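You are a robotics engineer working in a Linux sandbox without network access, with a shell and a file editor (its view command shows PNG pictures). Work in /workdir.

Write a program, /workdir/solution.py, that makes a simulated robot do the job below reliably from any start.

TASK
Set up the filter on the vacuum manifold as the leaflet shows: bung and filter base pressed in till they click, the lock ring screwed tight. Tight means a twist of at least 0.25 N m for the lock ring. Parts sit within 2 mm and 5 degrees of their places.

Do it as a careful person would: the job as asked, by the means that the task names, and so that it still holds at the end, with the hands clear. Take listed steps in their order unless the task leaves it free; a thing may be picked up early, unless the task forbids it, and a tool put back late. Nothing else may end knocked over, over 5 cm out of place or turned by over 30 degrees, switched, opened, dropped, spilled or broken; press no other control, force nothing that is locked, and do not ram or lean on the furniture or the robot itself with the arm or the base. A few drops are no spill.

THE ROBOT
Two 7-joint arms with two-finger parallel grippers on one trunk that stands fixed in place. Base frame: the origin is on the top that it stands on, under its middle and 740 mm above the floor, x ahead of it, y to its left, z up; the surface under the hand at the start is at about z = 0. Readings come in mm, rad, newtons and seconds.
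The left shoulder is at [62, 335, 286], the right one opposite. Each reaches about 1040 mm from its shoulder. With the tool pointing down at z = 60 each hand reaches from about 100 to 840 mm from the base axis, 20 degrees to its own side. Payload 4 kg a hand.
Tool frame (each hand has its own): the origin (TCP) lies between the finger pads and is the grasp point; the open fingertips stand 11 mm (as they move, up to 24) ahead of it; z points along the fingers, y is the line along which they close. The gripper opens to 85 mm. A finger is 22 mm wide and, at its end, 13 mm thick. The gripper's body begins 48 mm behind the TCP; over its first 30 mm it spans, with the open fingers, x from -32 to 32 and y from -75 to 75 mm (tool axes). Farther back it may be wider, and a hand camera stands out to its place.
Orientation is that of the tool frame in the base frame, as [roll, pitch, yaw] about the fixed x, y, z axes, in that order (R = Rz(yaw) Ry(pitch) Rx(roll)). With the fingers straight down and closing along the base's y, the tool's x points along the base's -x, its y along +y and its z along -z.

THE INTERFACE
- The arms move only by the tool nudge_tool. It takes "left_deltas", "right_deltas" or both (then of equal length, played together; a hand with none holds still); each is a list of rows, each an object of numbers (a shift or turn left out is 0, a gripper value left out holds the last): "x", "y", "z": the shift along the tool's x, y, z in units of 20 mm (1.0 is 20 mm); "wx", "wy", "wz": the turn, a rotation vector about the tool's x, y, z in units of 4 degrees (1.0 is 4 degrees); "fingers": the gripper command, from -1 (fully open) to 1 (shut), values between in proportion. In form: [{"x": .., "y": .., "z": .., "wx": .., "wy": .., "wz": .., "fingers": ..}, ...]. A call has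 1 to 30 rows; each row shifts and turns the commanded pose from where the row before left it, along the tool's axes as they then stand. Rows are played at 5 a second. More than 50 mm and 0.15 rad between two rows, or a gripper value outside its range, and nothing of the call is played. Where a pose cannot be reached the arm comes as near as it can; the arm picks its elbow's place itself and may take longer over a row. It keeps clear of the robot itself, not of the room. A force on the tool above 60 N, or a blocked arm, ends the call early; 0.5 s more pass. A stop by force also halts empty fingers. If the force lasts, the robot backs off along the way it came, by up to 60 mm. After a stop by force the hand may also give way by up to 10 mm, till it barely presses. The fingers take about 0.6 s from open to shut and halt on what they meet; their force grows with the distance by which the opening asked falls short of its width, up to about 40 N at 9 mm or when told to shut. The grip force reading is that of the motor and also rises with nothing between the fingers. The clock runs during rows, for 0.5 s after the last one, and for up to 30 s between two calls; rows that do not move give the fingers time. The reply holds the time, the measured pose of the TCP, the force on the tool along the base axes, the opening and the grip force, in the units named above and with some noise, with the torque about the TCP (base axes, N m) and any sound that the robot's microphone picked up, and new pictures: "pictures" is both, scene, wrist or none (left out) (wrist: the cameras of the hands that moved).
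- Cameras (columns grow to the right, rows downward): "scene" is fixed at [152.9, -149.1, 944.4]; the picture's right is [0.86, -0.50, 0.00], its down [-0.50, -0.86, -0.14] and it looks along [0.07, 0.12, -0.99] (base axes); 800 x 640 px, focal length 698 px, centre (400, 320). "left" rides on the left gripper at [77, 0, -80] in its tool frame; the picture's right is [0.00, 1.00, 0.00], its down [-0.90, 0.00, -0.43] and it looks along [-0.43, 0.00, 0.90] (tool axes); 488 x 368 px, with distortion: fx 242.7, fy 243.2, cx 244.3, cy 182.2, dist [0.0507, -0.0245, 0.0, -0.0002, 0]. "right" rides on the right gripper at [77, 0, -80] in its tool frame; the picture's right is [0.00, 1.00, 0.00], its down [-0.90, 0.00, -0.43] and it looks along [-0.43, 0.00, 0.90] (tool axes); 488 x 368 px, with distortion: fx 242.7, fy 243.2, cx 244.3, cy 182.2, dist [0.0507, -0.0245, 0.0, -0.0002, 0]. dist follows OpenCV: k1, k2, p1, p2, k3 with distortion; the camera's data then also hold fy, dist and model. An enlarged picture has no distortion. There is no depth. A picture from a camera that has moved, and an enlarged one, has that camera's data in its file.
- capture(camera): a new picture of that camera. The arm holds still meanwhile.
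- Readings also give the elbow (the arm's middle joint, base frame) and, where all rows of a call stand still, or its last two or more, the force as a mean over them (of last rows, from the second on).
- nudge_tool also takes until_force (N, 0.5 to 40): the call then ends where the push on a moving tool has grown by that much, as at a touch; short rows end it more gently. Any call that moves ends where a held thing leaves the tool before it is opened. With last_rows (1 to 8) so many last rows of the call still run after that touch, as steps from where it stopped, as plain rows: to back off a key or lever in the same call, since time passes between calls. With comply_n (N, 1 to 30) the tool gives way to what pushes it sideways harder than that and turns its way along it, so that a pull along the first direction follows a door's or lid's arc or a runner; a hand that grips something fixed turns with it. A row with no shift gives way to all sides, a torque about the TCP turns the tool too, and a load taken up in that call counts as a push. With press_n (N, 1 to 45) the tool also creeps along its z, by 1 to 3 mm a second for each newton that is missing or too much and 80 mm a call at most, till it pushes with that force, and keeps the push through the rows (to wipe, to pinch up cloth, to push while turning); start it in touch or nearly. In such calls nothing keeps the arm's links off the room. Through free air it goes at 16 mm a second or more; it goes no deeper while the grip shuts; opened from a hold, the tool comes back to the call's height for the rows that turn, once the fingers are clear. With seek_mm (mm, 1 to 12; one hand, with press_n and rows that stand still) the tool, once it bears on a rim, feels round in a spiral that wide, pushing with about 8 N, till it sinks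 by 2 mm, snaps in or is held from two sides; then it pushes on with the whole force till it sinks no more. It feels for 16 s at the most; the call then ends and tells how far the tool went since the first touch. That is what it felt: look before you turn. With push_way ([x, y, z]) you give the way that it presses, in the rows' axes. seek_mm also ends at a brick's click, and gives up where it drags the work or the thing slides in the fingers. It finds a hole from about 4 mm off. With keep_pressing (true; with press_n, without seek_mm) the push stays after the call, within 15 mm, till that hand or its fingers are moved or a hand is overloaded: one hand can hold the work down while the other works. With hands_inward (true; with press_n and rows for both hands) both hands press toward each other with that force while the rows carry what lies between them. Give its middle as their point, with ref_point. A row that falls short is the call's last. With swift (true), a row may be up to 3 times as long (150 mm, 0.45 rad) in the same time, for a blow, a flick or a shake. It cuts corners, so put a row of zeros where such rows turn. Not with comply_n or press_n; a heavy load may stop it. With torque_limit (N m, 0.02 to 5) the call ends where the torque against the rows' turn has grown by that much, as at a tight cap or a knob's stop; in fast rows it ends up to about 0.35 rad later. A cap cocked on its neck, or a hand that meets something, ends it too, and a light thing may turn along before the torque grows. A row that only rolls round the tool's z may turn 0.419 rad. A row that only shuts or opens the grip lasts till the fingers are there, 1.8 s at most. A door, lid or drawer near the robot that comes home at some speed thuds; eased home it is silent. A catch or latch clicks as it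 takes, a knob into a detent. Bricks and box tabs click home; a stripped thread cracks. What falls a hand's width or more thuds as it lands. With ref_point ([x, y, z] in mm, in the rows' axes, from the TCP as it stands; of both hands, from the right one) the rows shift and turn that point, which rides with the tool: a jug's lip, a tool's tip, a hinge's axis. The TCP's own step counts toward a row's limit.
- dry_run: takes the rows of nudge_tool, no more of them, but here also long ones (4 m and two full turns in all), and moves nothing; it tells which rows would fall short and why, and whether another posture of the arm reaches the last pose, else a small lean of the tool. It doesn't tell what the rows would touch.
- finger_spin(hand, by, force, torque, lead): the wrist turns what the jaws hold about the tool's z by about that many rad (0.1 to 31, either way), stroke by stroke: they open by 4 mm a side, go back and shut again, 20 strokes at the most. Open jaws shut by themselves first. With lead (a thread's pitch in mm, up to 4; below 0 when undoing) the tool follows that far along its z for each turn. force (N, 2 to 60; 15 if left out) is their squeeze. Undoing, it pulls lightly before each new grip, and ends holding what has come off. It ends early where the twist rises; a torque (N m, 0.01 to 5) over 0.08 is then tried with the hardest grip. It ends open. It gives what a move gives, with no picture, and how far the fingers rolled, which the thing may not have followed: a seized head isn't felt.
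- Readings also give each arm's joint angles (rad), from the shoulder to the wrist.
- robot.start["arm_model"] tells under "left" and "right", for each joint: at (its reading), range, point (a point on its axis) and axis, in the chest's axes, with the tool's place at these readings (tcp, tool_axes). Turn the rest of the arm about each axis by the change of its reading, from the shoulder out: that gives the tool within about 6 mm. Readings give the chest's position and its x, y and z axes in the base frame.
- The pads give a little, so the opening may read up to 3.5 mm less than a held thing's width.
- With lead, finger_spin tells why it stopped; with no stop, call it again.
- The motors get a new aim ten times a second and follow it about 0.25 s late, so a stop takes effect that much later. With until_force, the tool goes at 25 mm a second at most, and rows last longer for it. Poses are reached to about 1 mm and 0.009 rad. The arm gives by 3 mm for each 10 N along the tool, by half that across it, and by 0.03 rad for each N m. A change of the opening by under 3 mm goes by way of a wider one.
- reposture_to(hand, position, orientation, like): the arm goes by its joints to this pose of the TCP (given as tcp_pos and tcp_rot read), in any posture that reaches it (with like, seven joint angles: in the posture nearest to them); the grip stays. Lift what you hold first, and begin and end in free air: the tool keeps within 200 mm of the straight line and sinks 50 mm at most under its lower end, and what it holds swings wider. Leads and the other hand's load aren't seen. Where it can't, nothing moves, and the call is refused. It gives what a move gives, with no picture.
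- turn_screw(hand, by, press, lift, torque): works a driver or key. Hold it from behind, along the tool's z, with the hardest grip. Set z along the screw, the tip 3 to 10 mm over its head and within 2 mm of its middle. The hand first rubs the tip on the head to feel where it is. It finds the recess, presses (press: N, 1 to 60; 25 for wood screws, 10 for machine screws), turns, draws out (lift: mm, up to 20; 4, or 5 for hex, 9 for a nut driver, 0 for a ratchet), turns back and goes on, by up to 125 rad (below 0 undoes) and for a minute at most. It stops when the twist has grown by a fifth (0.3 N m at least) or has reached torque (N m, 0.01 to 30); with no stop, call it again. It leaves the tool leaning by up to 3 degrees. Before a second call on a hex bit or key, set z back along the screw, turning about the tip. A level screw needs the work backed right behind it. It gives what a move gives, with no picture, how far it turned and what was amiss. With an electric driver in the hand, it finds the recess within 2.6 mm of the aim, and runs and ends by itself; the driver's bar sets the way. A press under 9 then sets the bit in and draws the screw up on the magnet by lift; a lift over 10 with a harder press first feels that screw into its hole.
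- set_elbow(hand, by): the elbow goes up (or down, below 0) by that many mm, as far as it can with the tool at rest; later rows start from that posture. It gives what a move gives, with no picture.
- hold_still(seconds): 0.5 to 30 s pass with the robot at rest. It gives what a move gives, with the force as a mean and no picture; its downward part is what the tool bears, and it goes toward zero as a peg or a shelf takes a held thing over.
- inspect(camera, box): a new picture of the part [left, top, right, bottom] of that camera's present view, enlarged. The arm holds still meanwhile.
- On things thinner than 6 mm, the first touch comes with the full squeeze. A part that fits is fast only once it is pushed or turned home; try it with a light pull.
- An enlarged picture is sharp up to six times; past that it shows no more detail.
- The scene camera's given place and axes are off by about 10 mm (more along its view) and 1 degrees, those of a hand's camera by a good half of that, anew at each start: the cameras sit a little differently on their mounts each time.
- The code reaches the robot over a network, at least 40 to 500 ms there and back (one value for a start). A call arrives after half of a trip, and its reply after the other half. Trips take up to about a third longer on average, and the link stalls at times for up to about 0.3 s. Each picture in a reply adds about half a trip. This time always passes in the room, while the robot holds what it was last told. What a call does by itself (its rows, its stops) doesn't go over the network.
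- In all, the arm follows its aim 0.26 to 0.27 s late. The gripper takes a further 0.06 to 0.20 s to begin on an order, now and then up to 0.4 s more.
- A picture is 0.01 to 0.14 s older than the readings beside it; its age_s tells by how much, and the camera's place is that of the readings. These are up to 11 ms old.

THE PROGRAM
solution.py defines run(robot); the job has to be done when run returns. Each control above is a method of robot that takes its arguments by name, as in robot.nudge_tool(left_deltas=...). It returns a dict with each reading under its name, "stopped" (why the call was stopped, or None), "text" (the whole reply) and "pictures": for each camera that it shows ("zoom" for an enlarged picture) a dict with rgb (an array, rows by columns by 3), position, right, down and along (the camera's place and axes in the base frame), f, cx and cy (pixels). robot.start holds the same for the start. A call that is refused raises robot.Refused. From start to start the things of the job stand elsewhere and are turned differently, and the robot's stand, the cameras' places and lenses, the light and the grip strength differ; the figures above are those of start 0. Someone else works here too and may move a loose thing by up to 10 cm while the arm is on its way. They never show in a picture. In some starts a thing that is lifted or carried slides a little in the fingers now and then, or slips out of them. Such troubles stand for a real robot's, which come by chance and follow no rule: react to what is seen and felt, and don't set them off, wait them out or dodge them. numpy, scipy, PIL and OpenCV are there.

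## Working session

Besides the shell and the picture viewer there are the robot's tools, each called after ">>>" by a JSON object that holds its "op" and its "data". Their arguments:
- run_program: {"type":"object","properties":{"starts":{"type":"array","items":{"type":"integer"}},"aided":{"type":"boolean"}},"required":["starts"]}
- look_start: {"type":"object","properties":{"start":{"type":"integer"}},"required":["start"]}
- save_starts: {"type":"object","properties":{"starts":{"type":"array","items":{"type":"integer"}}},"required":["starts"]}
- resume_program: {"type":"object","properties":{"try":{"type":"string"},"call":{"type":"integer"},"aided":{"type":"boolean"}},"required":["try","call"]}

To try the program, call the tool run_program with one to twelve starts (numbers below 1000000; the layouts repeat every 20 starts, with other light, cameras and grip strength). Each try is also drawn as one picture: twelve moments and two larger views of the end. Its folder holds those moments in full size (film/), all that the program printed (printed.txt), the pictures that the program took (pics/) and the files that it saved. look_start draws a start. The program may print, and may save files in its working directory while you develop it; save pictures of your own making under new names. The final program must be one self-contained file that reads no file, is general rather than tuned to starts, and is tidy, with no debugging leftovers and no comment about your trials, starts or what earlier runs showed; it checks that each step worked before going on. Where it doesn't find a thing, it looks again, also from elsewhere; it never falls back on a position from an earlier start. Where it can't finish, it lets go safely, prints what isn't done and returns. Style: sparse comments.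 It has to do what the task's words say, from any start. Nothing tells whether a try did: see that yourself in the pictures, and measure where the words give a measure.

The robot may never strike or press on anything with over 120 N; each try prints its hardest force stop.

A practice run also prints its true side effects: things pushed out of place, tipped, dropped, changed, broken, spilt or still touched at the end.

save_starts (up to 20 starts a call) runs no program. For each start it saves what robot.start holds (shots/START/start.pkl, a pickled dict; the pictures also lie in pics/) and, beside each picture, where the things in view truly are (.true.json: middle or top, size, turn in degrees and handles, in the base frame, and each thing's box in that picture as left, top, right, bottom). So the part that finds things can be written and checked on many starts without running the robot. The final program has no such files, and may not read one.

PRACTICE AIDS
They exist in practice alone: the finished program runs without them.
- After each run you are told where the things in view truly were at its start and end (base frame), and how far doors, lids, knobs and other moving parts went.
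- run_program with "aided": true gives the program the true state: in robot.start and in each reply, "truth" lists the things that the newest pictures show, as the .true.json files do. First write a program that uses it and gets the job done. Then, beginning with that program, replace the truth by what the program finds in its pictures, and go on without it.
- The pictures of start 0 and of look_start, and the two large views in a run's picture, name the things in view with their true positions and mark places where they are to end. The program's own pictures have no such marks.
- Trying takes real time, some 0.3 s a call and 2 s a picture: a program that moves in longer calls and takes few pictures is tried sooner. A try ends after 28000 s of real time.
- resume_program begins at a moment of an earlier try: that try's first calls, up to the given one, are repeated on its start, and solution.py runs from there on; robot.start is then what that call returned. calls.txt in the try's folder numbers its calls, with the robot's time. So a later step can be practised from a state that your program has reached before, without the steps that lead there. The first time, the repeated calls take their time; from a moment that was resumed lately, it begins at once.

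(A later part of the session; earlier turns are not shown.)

View /workdir/tmp/sc0.png

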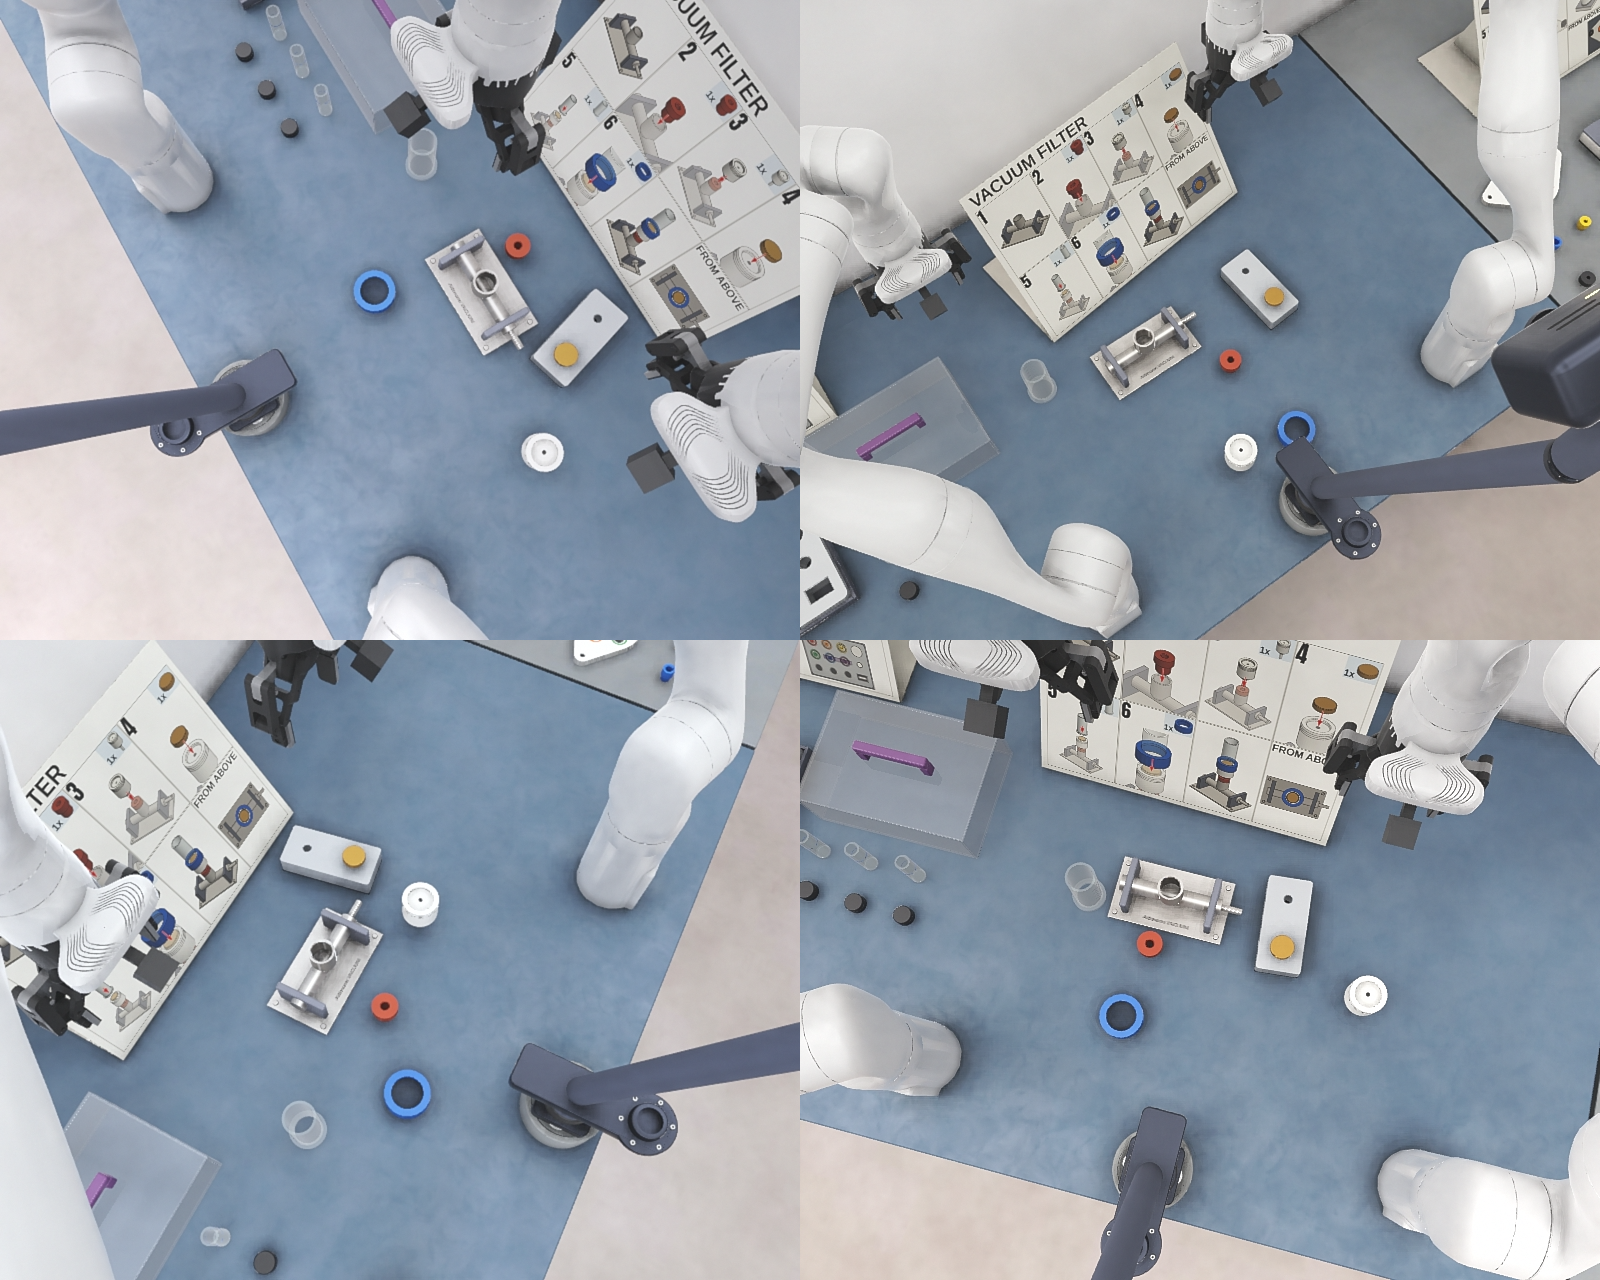

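View /workdir/tmp/sc1.png

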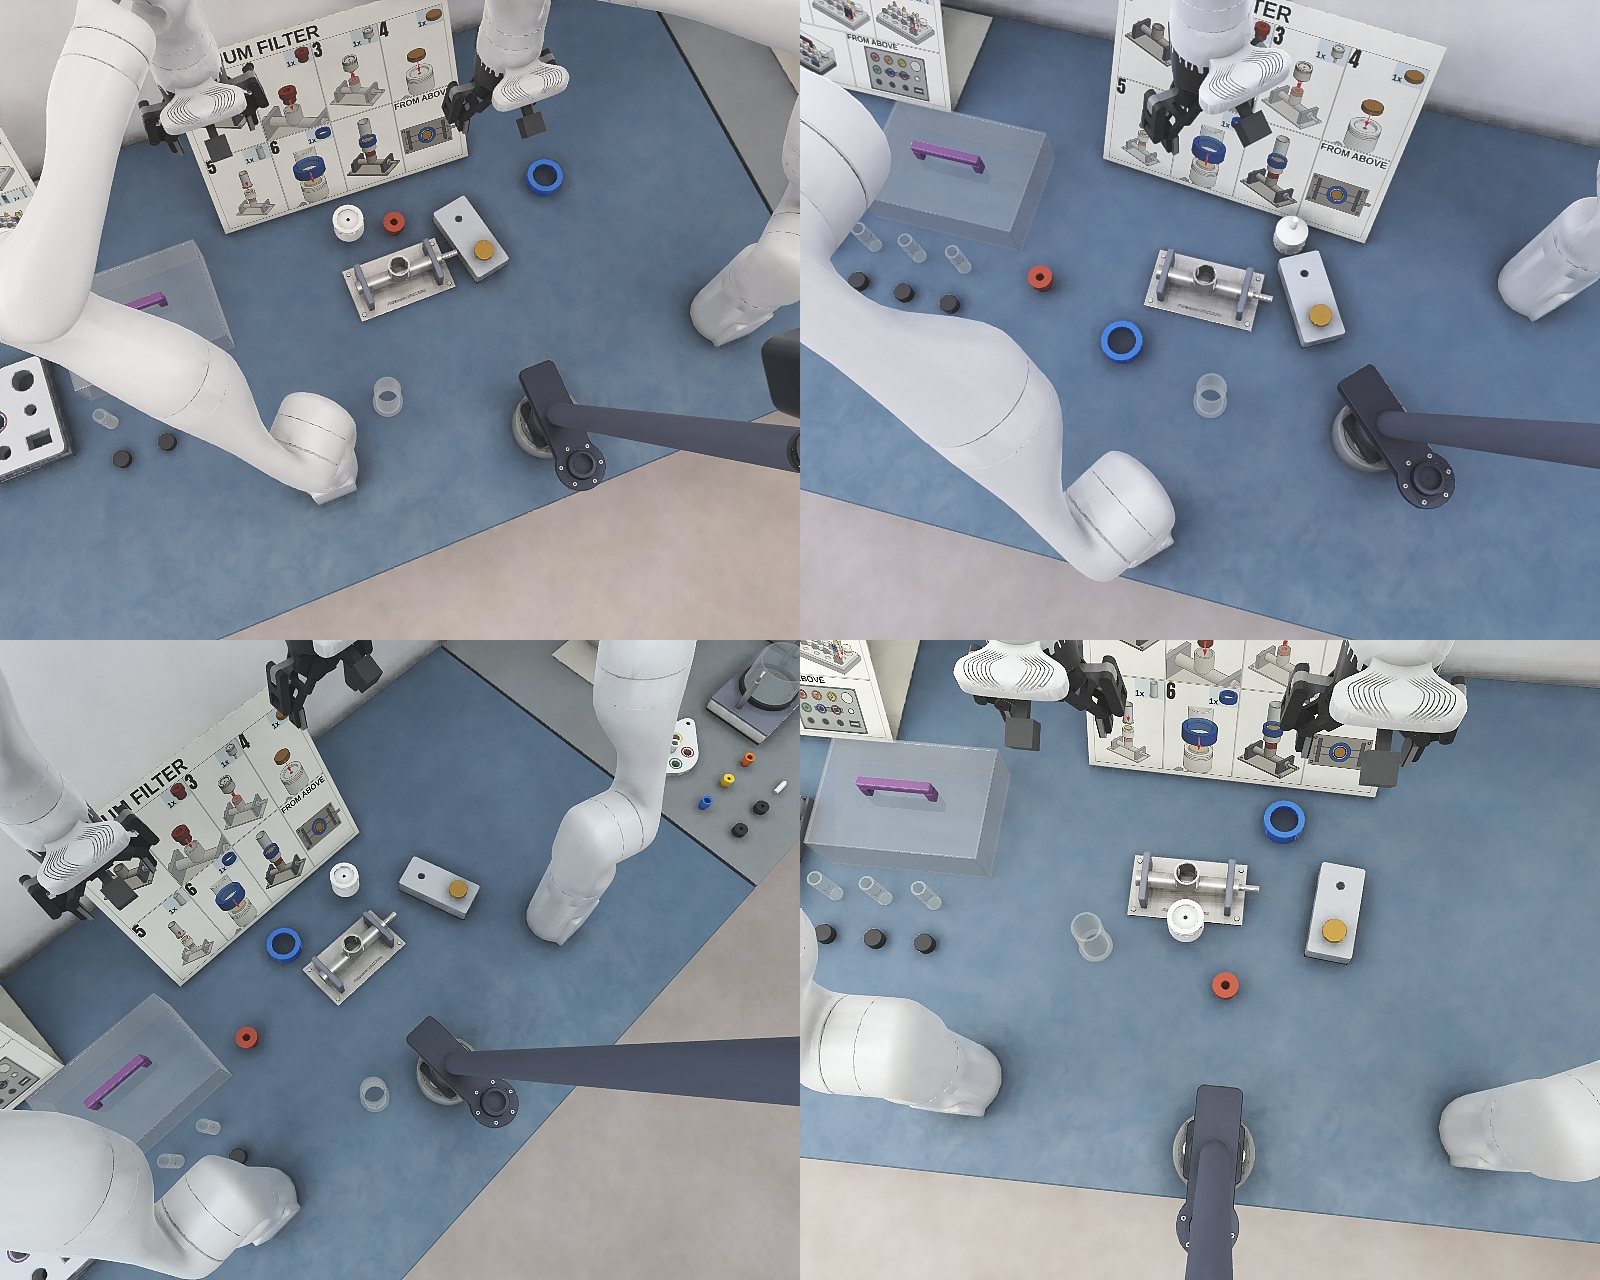

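View /workdir/tmp/sc2.png

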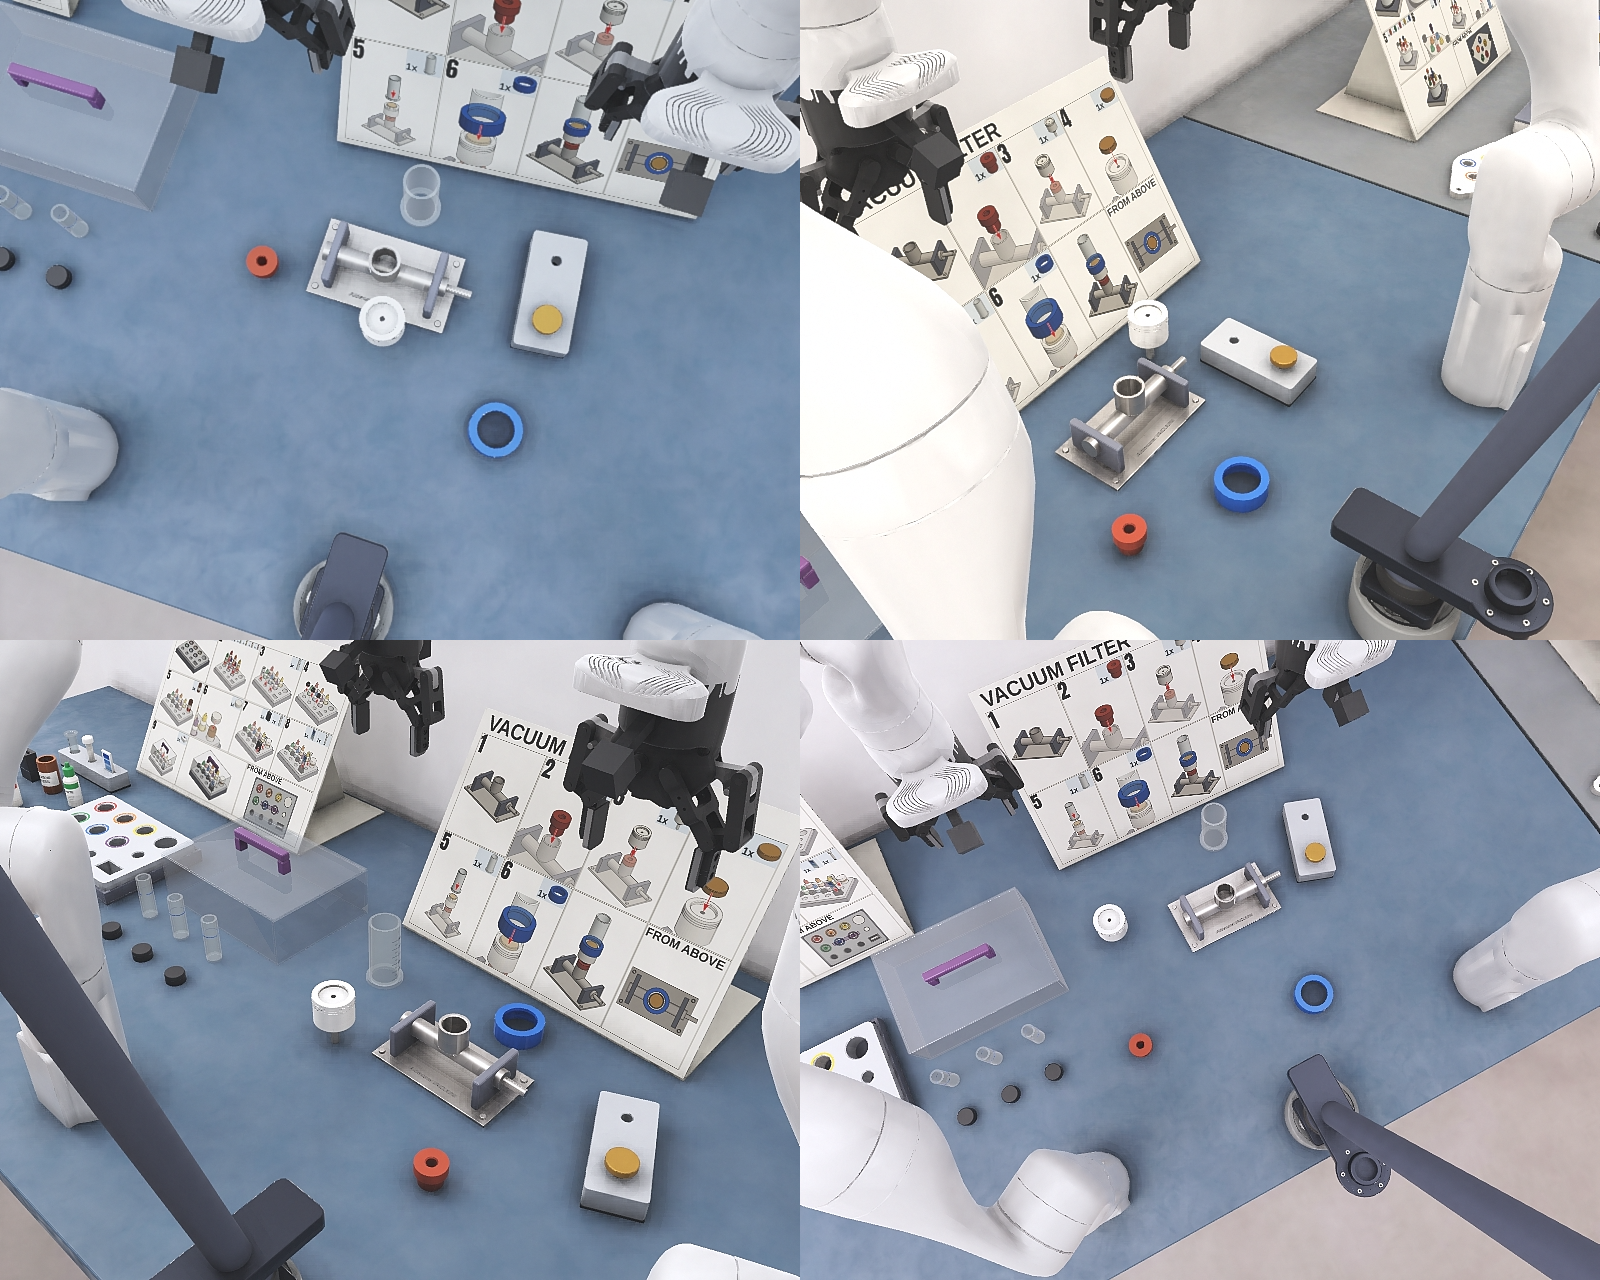

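View /workdir/tmp/sc3.png

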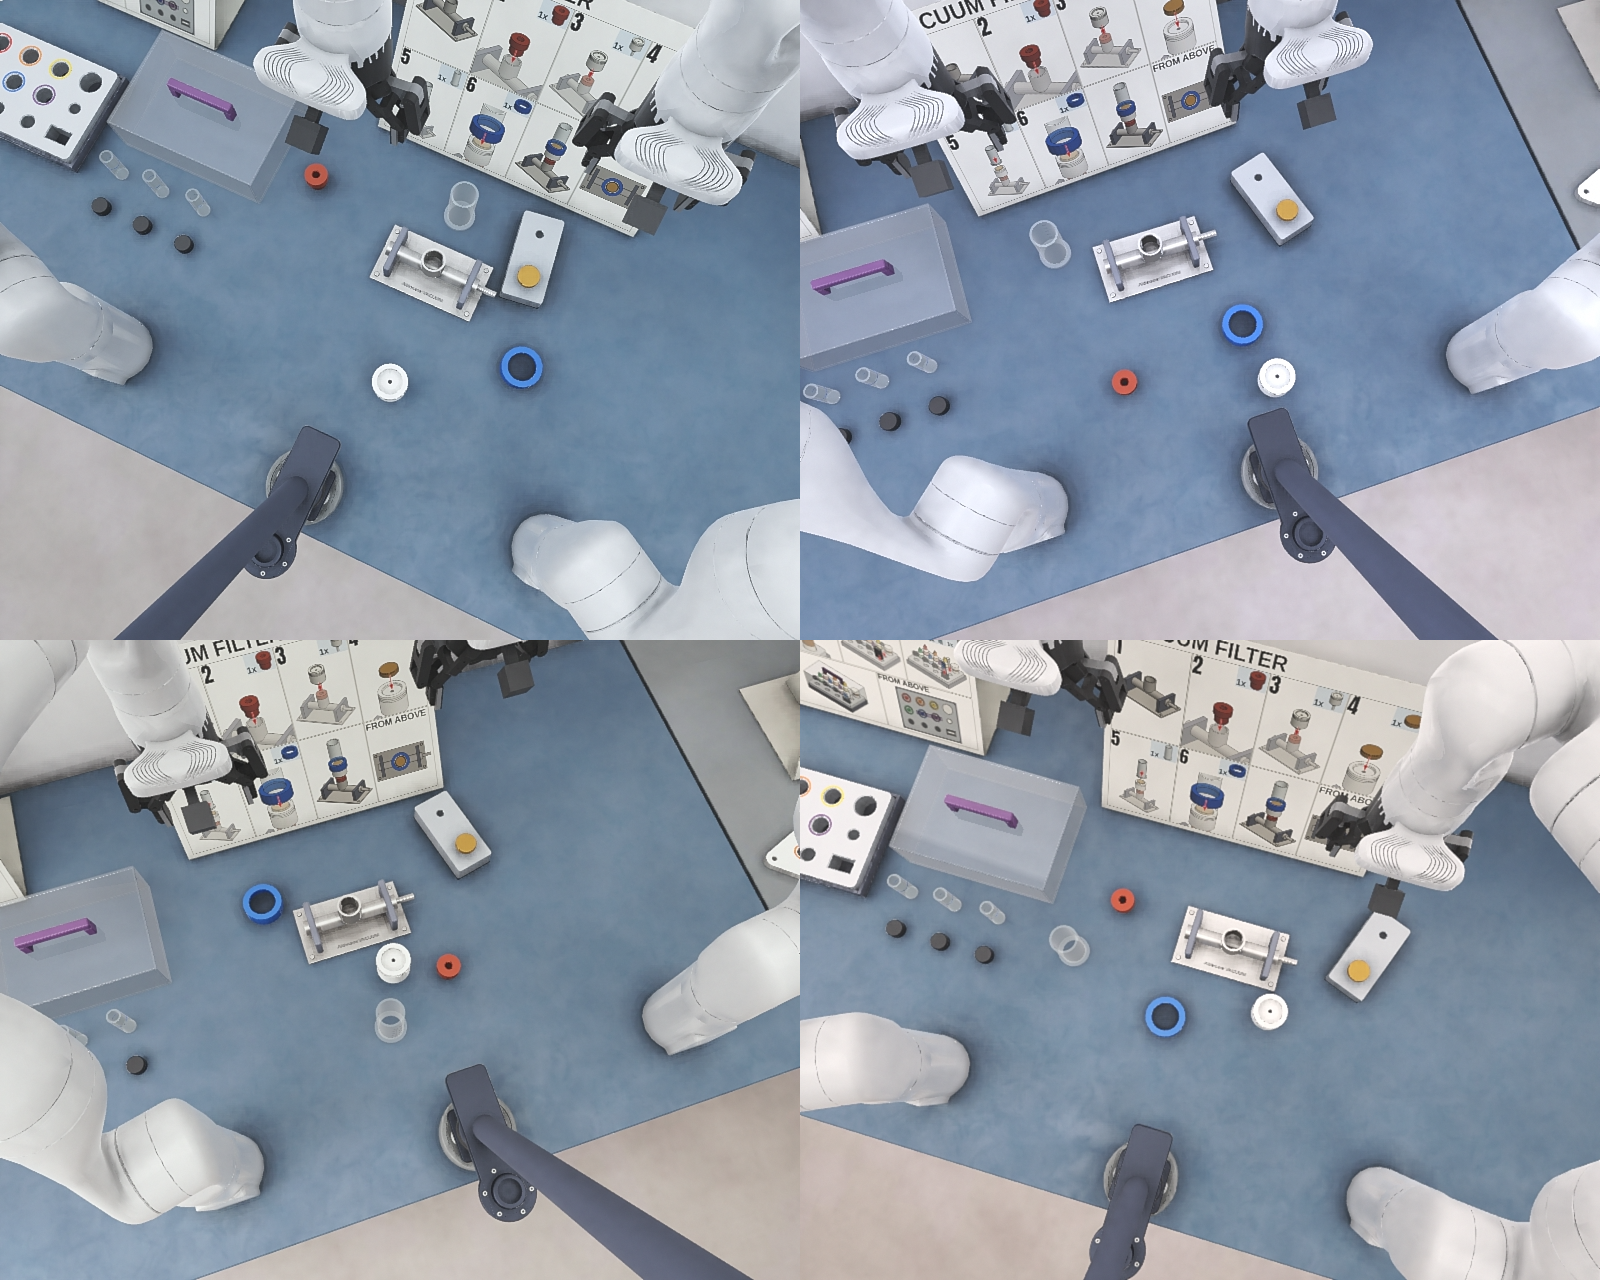

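View /workdir/tmp/sc4.png

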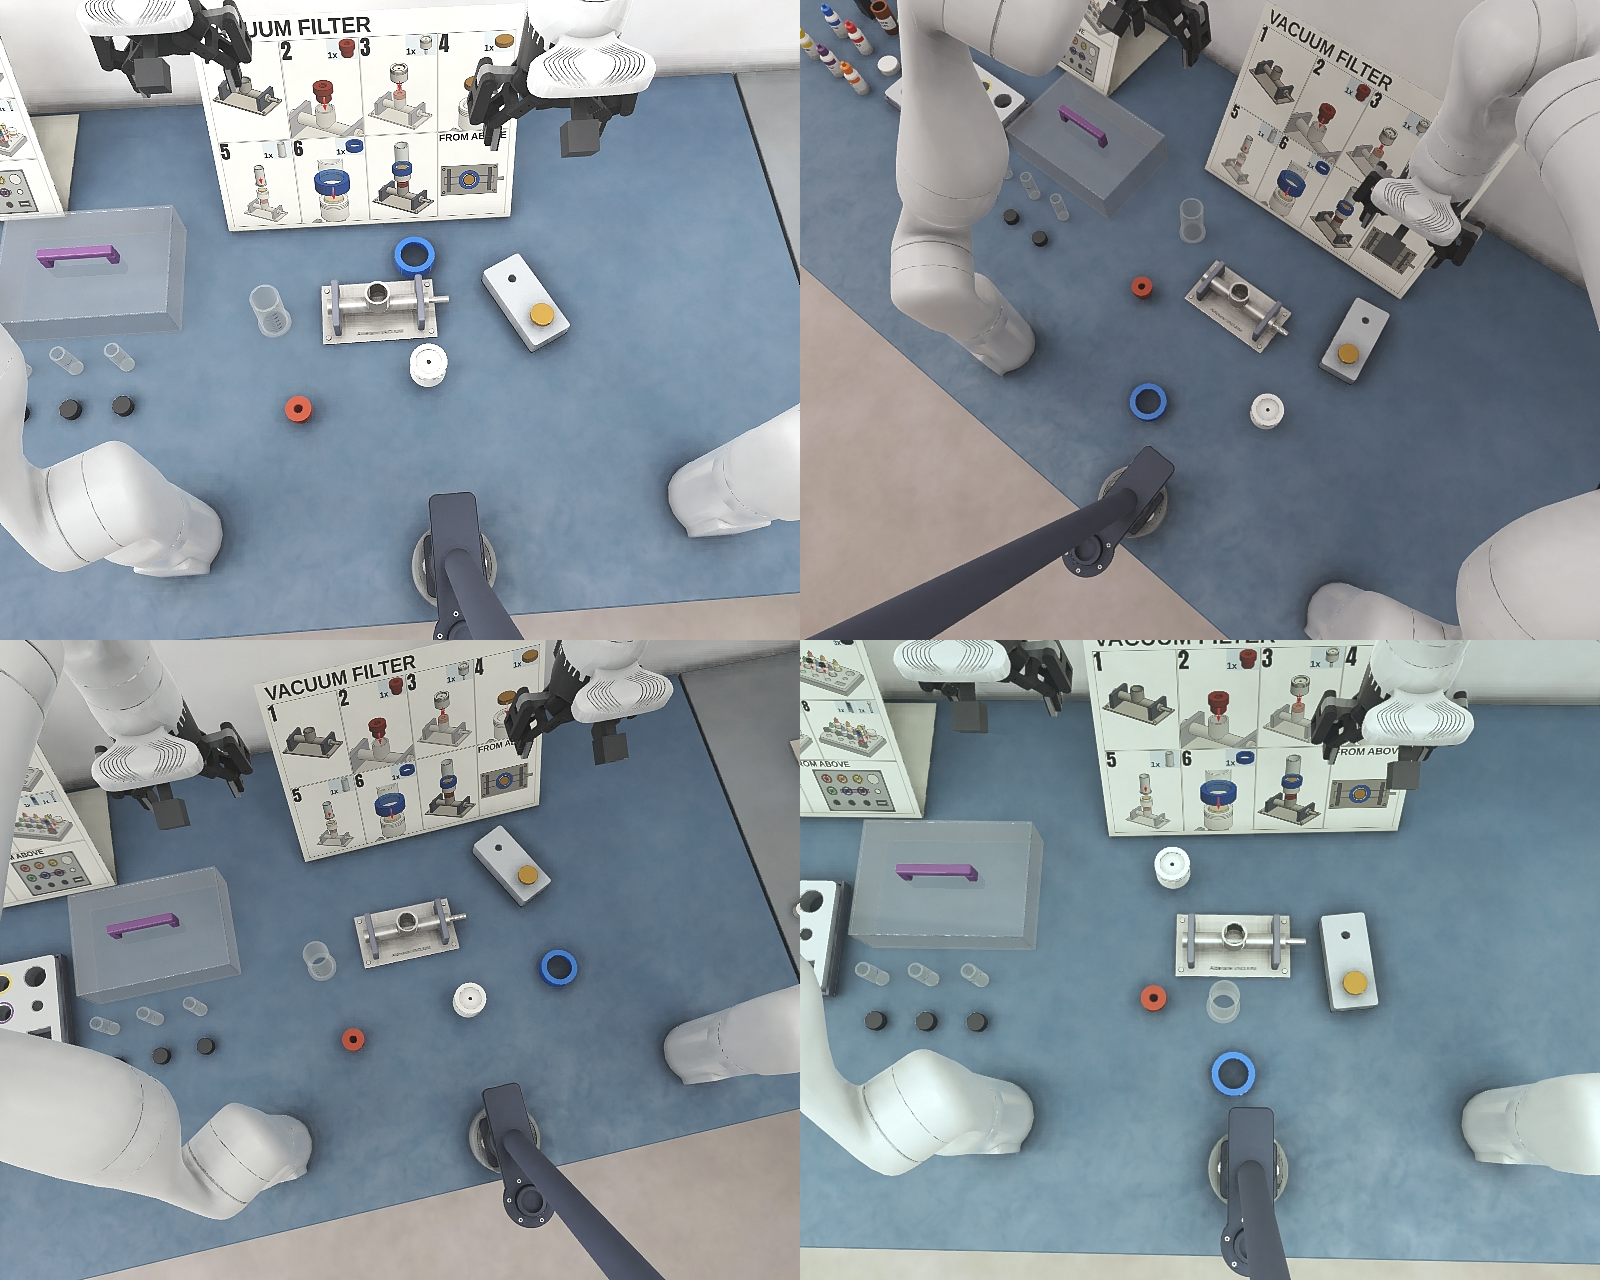

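```bash
cd /workdir; cat > solution.py <<'EOF'
import numpy as np, json
from scipy.spatial.transform import Rotation as Rot
from PIL import Image

def run(robot):
    print(robot.start.keys())
    for t in robot.start.get('truth', []): print(t)
    r = robot.inspect(camera='scene', box=[190, 0, 380, 140]); print(r['text'])
    p = r['pictures']['zoom']; print({k:(v if k!='rgb' else v.shape) for k,v in p.items()})
    r = robot.inspect(camera='scene', box=[340, 0, 530, 140])
    r = robot.inspect(camera='scene', box=[200, 120, 380, 240])
    r = robot.inspect(camera='scene', box=[340, 120, 530, 240])
    r = robot.inspect(camera='scene', box=[310, 230, 470, 400])
    r = robot.inspect(camera='left', box=[0, 0, 488, 368]); print(r['text'])
    p = r['pictures']['zoom']; print({k:(v if k!='rgb' else v.shape) for k,v in p.items()})
    r = robot.inspect(camera='left', box=[100, 50, 180, 110]); print(r['text'])
    p = r['pictures']['zoom']; print({k:(v if k!='rgb' else v.shape) for k,v in p.items()})
    r = robot.nudge_tool(left_deltas=[{'z':-1}], pictures='wrist'); print(r['text']); print(r.keys())
    r = robot.dry_run(left_deltas=[{'z':-1},{'x':-40}]); print(r)
EOF
```

```text
(no output)
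```

>>> {"op": "run_program", "data": {"starts": [16], "aided": true}}

```text
start 16: the program ran to its end; ended at 2 s after 9 calls; force stops 0; side effects: none; picture: runs/003_start16/film.png
truly, at the start (base frame, mm): sintered filter disc middle [312.0, -151.0, 42.0], turned -64.0 degrees; filter funnel middle [344.0, 217.0, 43.0], turned -66.0 degrees; rubber bung middle [208.0, 183.0, 15.0], turned -78.0 degrees; filter base middle [246.0, 10.0, 36.0], turned -27.0 degrees; lock ring middle [428.0, 13.0, 11.0], turned 68.0 degrees; filter leaflet middle [588.0, 73.0, 133.0], turned -91.0 degrees; filter parts stand middle [343.0, -136.0, 19.0], turned -64.0 degrees; clear case cover middle [422.0, 465.0, 52.0], turned -90.0 degrees; test vial middle [295.0, 420.0, 31.0], turned -90.0 degrees; test vial middle [295.0, 490.0, 31.0], turned -90.0 degrees; black vial cap middle [235.0, 420.0, 7.0], turned -90.0 degrees
truly, at the end (base frame, mm): sintered filter disc middle [312.0, -151.0, 42.0], turned -64.0 degrees; filter funnel middle [344.0, 217.0, 43.0], turned -66.0 degrees; rubber bung middle [208.0, 183.0, 15.0], turned -78.0 degrees; filter base middle [246.0, 10.0, 36.0], turned -27.0 degrees; lock ring middle [428.0, 13.0, 11.0], turned 68.0 degrees; filter leaflet middle [588.0, 73.0, 133.0], turned -91.0 degrees; filter parts stand middle [343.0, -136.0, 19.0], turned -64.0 degrees; clear case cover middle [422.0, 465.0, 52.0], turned -90.0 degrees; test vial middle [295.0, 420.0, 31.0], turned -90.0 degrees; test vial middle [295.0, 490.0, 31.0], turned -90.0 degrees
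.2
right_grasp_force: 0.1
right_joint angles: [0.417, 0.176, -0.286, 1.464, 0.049, 1.508, 2.438]
right_elbow: [126.2, -303.8, 701.2]
left joints allow a turn about the tool's z of: [1.047, -6.109]
chest position: [0.1, 0.1, 285.9]
chest axes: [[1.0, 0.0, 0.0], [0.0, 1.0, 0.0], [0.0, 0.0, 1.0]]
dict_keys(['stopped', 'text', 'time', 'left_tcp_pos', 'left_tcp_rot', 'left_force', 'left_moment', 'left_opening', 'left_grasp_force', 'left_joint angles', 'left_elbow', 'right_tcp_pos', 'right_tcp_rot', 'right_force', 'right_moment', 'right_opening', 'right_grasp_force', 'right_joint angles', 'right_elbow', "left joints allow a turn about the tool's z of", 'chest position', 'chest axes', 'truth', 'pictures'])
{'stopped': None, 'text': 'left hand would fall short: row 2 (row 2: joint 6 at its end (1 is at the shoulder); short by 614.0 mm and 0.0 rad; no clear posture reaches the last pose from here)', 'left hand would fall short': 'row 2 (row 2: joint 6 at its end (1 is at the shoulder); short by 614.0 mm and 0.0 rad; no clear posture reaches the last pose from here)', 'truth': [{'name': 'sintered filter disc', 'centre': [312.0, -151.0, 42.0], 'size': [32.0, 32.0, 8.0], 'yaw': -64.0, 'tilt': 0, 'foot_top_z': [38.0, 46.0]}, {'name': 'filter funnel', 'centre': [344.0, 217.0, 43.0], 'size': [46.0, 46.0, 85.0], 'yaw': -66.0, 'tilt': 0, 'foot_top_z': [0.0, 85.0]}, {'name': 'rubber bung', 'centre': [208.0, 183.0, 15.0], 'size': [34.0, 34.0, 30.0], 'yaw': -78.0, 'tilt': 0, 'foot_top_z': [0.0, 30.0]}, {'name': 'filter base', 'centre': [246.0, 10.0, 36.0], 'size': [47.0, 47.0, 72.0], 'yaw': -27.0, 'tilt': 0, 'foot_top_z': [0.0, 72.0]}, {'name': 'lock ring', 'centre': [428.0, 13.0, 11.0], 'size': [58.0, 58.0, 21.0], 'yaw': 68.0, 'tilt': 0, 'foot_top_z': [0.0, 21.0]}, {'name': 'filter leaflet',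 'centre': [588.0, 73.0, 133.0], 'size': [420.0, 193.0, 265.0], 'yaw': -91.0, 'tilt': 0, 'foot_top_z': [0.0, 265.0]}, {'name': 'filter parts stand', 'centre': [343.0, -136.0, 19.0], 'size': [60.0, 130.0, 38.0], 'yaw': -64.0, 'tilt': 0, 'foot_top_z': [0.0, 38.0]}, {'name': 'clear case cover', 'centre': [422.0, 465.0, 52.0], 'size': [233.0, 165.0, 103.0], 'yaw': -90.0, 'tilt': 0, 'foot_top_z': [0.0, 103.0]}, {'name': 'test vial', 'centre': [295.0, 420.0, 31.0], 'size': [20.0, 20.0, 62.0], 'yaw': -90.0, 'tilt': 0, 'foot_top_z': [0.0, 62.0]}, {'name': 'test vial', 'centre': [295.0, 490.0, 31.0], 'size': [20.0, 20.0, 62.0], 'yaw': -90.0, 'tilt': 0, 'foot_top_z': [0.0, 62.0]}], 'pictures': {}}
```

```bash
cd /workdir; ls -R runs/003_start16; cat runs/003_start16/calls.txt | cut -c1-200; tail -n +12 runs/003_start16/printed.txt | cut -c1-400 | head -40; python3 -c "
from PIL import Image
import glob
f=sorted(glob.glob('runs/003_start16/pics/*zoom*.png'));print(f,[Image.open(a).size for a in f])
im=Image.new('RGB',(1600,1200))
for k in range(4): im.paste(Image.open(f[k]),((k%2)*800,(k//2)*600))
im.save('tmp/a.png')"
```

```text
runs/003_start16:
calls.txt
film
film.png
pics
printed.txt
solution.py

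runs/003_start16/film:
00_0s.png
01_0s.png
02_0s.png
03_0s.png
04_0s.png
05_0s.png
06_2s.png
07_2s.png
08_2s.png
09_2s.png
10_2s.png
11_2s.png

runs/003_start16/pics:
000_left.json
000_left.png
000_right.json
000_right.png
000_scene.json
000_scene.png
001_zoom.json
001_zoom.png
002_zoom.json
002_zoom.png
003_zoom.json
003_zoom.png
004_zoom.json
004_zoom.png
005_zoom.json
005_zoom.png
006_zoom.json
006_zoom.png
007_zoom.json
007_zoom.png
008_left.json
008_left.png
1 0.1 s inspect
2 0.2 s inspect
3 0.3 s inspect
4 0.4 s inspect
5 0.5 s inspect
6 0.5 s inspect
7 0.6 s inspect
8 1.4 s nudge_tool
9 1.5 s dry_run
{'name': 'black vial cap', 'centre': [235.0, 420.0, 7.0], 'size': [26.0, 26.0, 13.0], 'yaw': -90.0, 'tilt': 0, 'foot_top_z': [0.0, 13.0]}
4.21 times; it has an f, cx and cy of its own
{'position': array([-72.4,  60.5, 936.7]), 'right': array([-0.061 , -0.9981,  0.    ]), 'down': array([-0.9254,  0.0566, -0.3748]), 'along': array([ 0.3741, -0.0229, -0.9271]), 'f': 3006.0, 'cx': 884.2, 'cy': 1347.4, 'age_s': 0.058, 'rgb': (640, 800, 3)}
1.02 times; it has an f, cx and cy of its own
{'position': array([404.4, 253.6, 418.2]), 'right': array([4.e-04, 1.e+00, 4.e-04]), 'down': array([ 9.029e-01, -5.000e-04,  4.300e-01]), 'along': array([ 4.300e-01,  1.000e-04, -9.029e-01]), 'f': 247.6, 'cx': 244.1, 'cy': 185.9, 'age_s': 0.038, 'rgb': (372, 488, 3)}
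6.22 times; it has an f, cx and cy of its own
{'position': array([404.4, 253.6, 418.2]), 'right': array([4.e-04, 1.e+00, 4.e-04]), 'down': array([ 9.029e-01, -5.000e-04,  4.300e-01]), 'along': array([ 4.300e-01,  2.000e-04, -9.029e-01]), 'f': 1509.1, 'cx': 881.8, 'cy': 810.3, 'age_s': 0.028, 'rgb': (372, 488, 3)}
time: 1.4
left_tcp_pos: [481.0, 252.6, 358.7]
left_tcp_rot: [-3.141, 0.002, 3.14]
left_force: [0.8, 0.7, -0.1]
left_moment: [-0.01, 0.02, 0.02]
left_opening: 85.6
left_grasp_force: 0.1
left_joint angles: [-0.372, 0.38, -0.836, 1.347, 0.279, 1.532, 2.705]
left_elbow: [200.1, 389.3, 679.4]
right_tcp_pos: [363.3, -98.2, 371.5]
right_tcp_rot: [3.142, 0.0, 3.14]
right_force: [1.1, -0.3, 0.2]
right_moment: [0.01, 0.01, 0.01]
right_opening: 85.2
right_grasp_force: 0.1
right_joint angles: [0.417, 0.176, -0.286, 1.464, 0.049, 1.508, 2.438]
right_elbow: [126.2, -303.8, 701.2]
left joints allow a turn about the tool's z of: [1.047, -6.109]
chest position: [0.1, 0.1, 285.9]
chest axes: [[1.0, 0.0, 0.0], [0.0, 1.0, 0.0], [0.0, 0.0, 1.0]]
dict_keys(['stopped', 'text', 'time', 'left_tcp_pos', 'left_tcp_rot', 'left_force', 'left_moment', 'left_opening', 'left_grasp_force', 'left_joint angles', 'left_elbow', 'right_tcp_pos', 'right_tcp_rot', 'right_force', 'right_moment', 'right_opening', 'right_grasp_force', 'right_joint angles', 'right_elbow', "left joints allow a turn about the tool's z of", 'chest position', 'chest axes', 'truth',
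{'stopped': None, 'text': 'left hand would fall short: row 2 (row 2: joint 6 at its end (1 is at the shoulder); short by 614.0 mm and 0.0 rad; no clear posture reaches the last pose from here)', 'left hand would fall short': 'row 2 (row 2: joint 6 at its end (1 is at the shoulder); short by 614.0 mm and 0.0 rad; no clear posture reaches the last pose from here)', 'truth': [{'name': 'sintered filte
['runs/003_start16/pics/001_zoom.png', 'runs/003_start16/pics/002_zoom.png', 'runs/003_start16/pics/003_zoom.png', 'runs/003_start16/pics/004_zoom.png', 'runs/003_start16/pics/005_zoom.png', 'runs/003_start16/pics/006_zoom.png', 'runs/003_start16/pics/007_zoom.png'] [(800, 640), (800, 640), (800, 640), (800, 640), (800, 640), (488, 372), (488, 372)]
```

View /workdir/tmp/a.png

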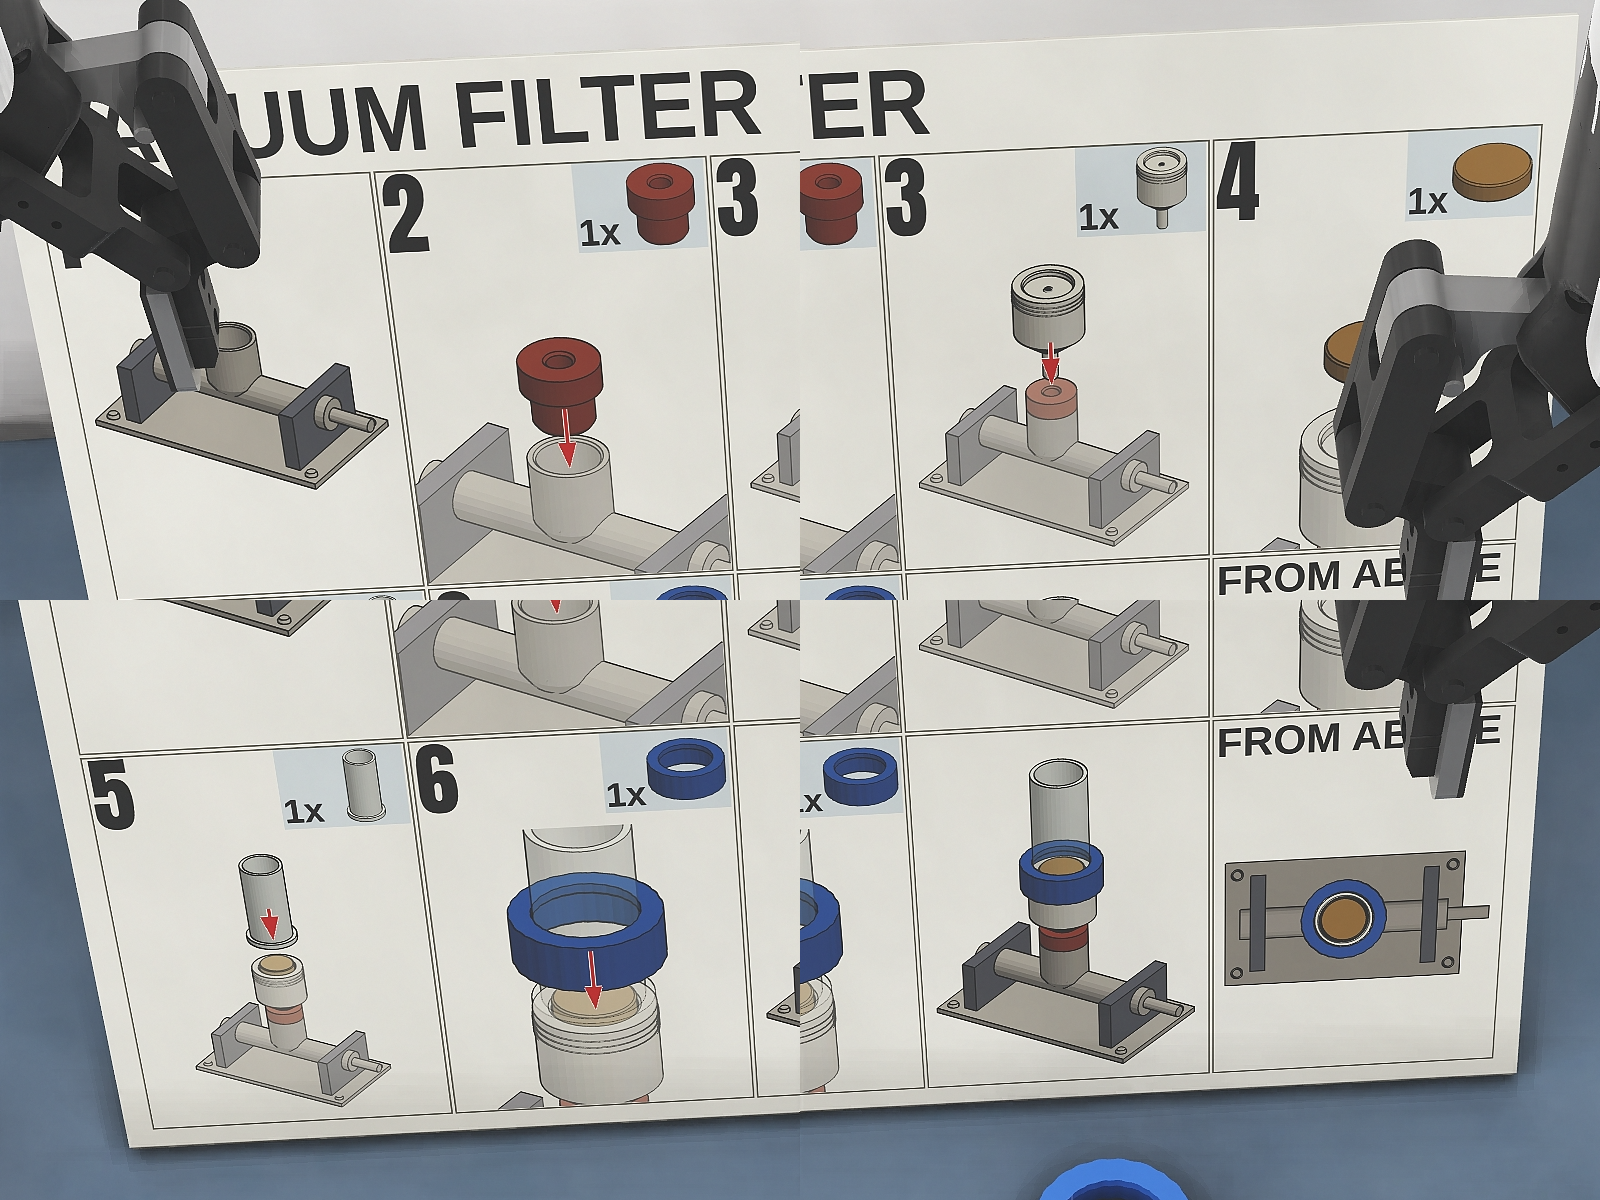

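```bash
cd /workdir; cat > x0.py <<'EOF'
import numpy as np, json, pickle
from scipy.spatial.transform import Rotation as Rot
from PIL import Image
np.set_printoptions(precision=2, suppress=True, linewidth=160)
DOWN=np.diag([-1.,1,-1])
def tool(az=0, tilt=0):
    # az: heading of the fingers (deg); tilt from straight down, camera on the upper side for tilt>0
    return Rot.from_euler('z',az,degrees=True).as_matrix()@Rot.from_euler('y',-tilt,degrees=True).as_matrix()@Rot.from_euler('z',180,degrees=True).as_matrix()@DOWN
class B:
    def __init__(s,robot): s.r=robot; s.st=robot.start
    def pose(s,h): return np.array(s.st[h+'_tcp_pos']), Rot.from_euler('xyz',s.st[h+'_tcp_rot']).as_matrix()
    def rows(s,p,R,p1,R1,step=35,ang=.12):
        w=Rot.from_matrix(R.T@R1).as_rotvec(); n=int(max(1,np.ceil(np.linalg.norm(p1-p)/step),np.ceil(np.linalg.norm(w)/ang)))
        out=[]
        for k in range(n):
            Rk=R@Rot.from_rotvec(w*k/n).as_matrix(); d=Rk.T@(p1-p)/n/20; ww=np.degrees(w/n)/4
            out.append(dict(x=d[0],y=d[1],z=d[2],wx=ww[0],wy=ww[1],wz=ww[2]))
        return [{k:float(v) for k,v in r.items()} for r in out]
    def go(s,h,p1,R1=None,step=35,fingers=None,quiet=False,**kw):
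        p,R=s.pose(h); p1=np.array(p1,float); R1=R if R1 is None else R1
        rows=s.rows(p,R,p1,R1,step)
        if fingers is not None: rows[0]['fingers']=fingers
        for i in range(0,len(rows),30):
            s.st=s.r.nudge_tool(**{h+'_deltas':rows[i:i+30]},**kw)
            if s.st['stopped']: break
        p,R=s.pose(h)
        if not quiet: print(h,'go',p1,'err',p-p1,np.degrees(Rot.from_matrix(R@R1.T).as_rotvec()),'F',s.st[h+'_force'],'q',s.st[h+'_joint angles'],s.st['stopped'],s.extra())
    def extra(s):
        return [l for l in s.st['text'].split('\n') if not l.startswith(('time','left_','right_','chest','left joints','right joints'))]
    def grip(s,h,f):
        s.st=s.r.nudge_tool(**{h+'_deltas':[{'fingers':f}]}); print('grip',f,s.st[h+'_opening'],s.st[h+'_grasp_force'],s.st[h+'_force'],s.extra())
    def zoom(s,h,X,size):
        p,R=s.pose(h)
        if h=='scene': pass
        c=p+R@[77,0,-80]; A=R@np.array([[0,1,0],[-.903,0,-.43],[-.43,0,.903]]).T
        v=A.T@(np.array(X)-c); u=242.7*v[:2]/v[2]+[244.3,182.2]; hw=max(40.7,242.7*size/2/v[2]); hh=hw*.75
        r=s.r.inspect(camera=h,box=[int(max(0,u[0]-hw)),int(max(0,u[1]-hh)),int(min(488,u[0]+hw)),int(min(368,u[1]+hh))]); return r['pictures']['zoom']
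def truth(st,name):
    return [t for t in st['truth'] if t['name']==name][0]
EOF
cat x0.py > solution.py; cat >> solution.py <<'EOF'
def run(robot):
    b=B(robot); h='left'
    p,R=b.pose(h)
    for i in range(3):
        b.st=robot.nudge_tool(left_deltas=[{'z':0}]); print(b.pose(h)[0])
    for i in range(3):
        for z in (-1,1):
            b.st=robot.nudge_tool(left_deltas=[{'z':z}]); print(b.pose(h)[0])
    b.st=robot.hold_still(seconds=1); print(b.pose(h)[0])
    b.st=robot.hold_still(seconds=1); print(b.pose(h)[0])
    for i in range(6):
        b.st=robot.nudge_tool(left_deltas=[{'x':.015}]); print(b.pose(h)[0])
    b.go('right',[363,-350,370])
    T={t['name']:np.array(t['centre']) for t in robot.start['truth']}
    for n in ['rubber bung','filter funnel','filter base','lock ring','sintered filter disc']:
        X=T[n]
        b.go(h,[X[0]+10,X[1],300],DOWN)
        b.go(h,[X[0]+10,X[1],170],DOWN)
        b.go(h,[X[0]+10,X[1],170],DOWN)
        robot.capture(camera=h)
        b.zoom(h,X,120)
        b.go(h,[X[0]+10,X[1],300],DOWN)
    X=np.array([350,70,70])
    b.go(h,[X[0]+10,X[1],300],DOWN)
    b.go(h,[X[0]+10,X[1],170],DOWN)
    robot.capture(camera=h)
    b.zoom(h,X,120)
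    b.go(h,[X[0]+10,X[1],300],DOWN)
EOF
```

```text
(no output)
```

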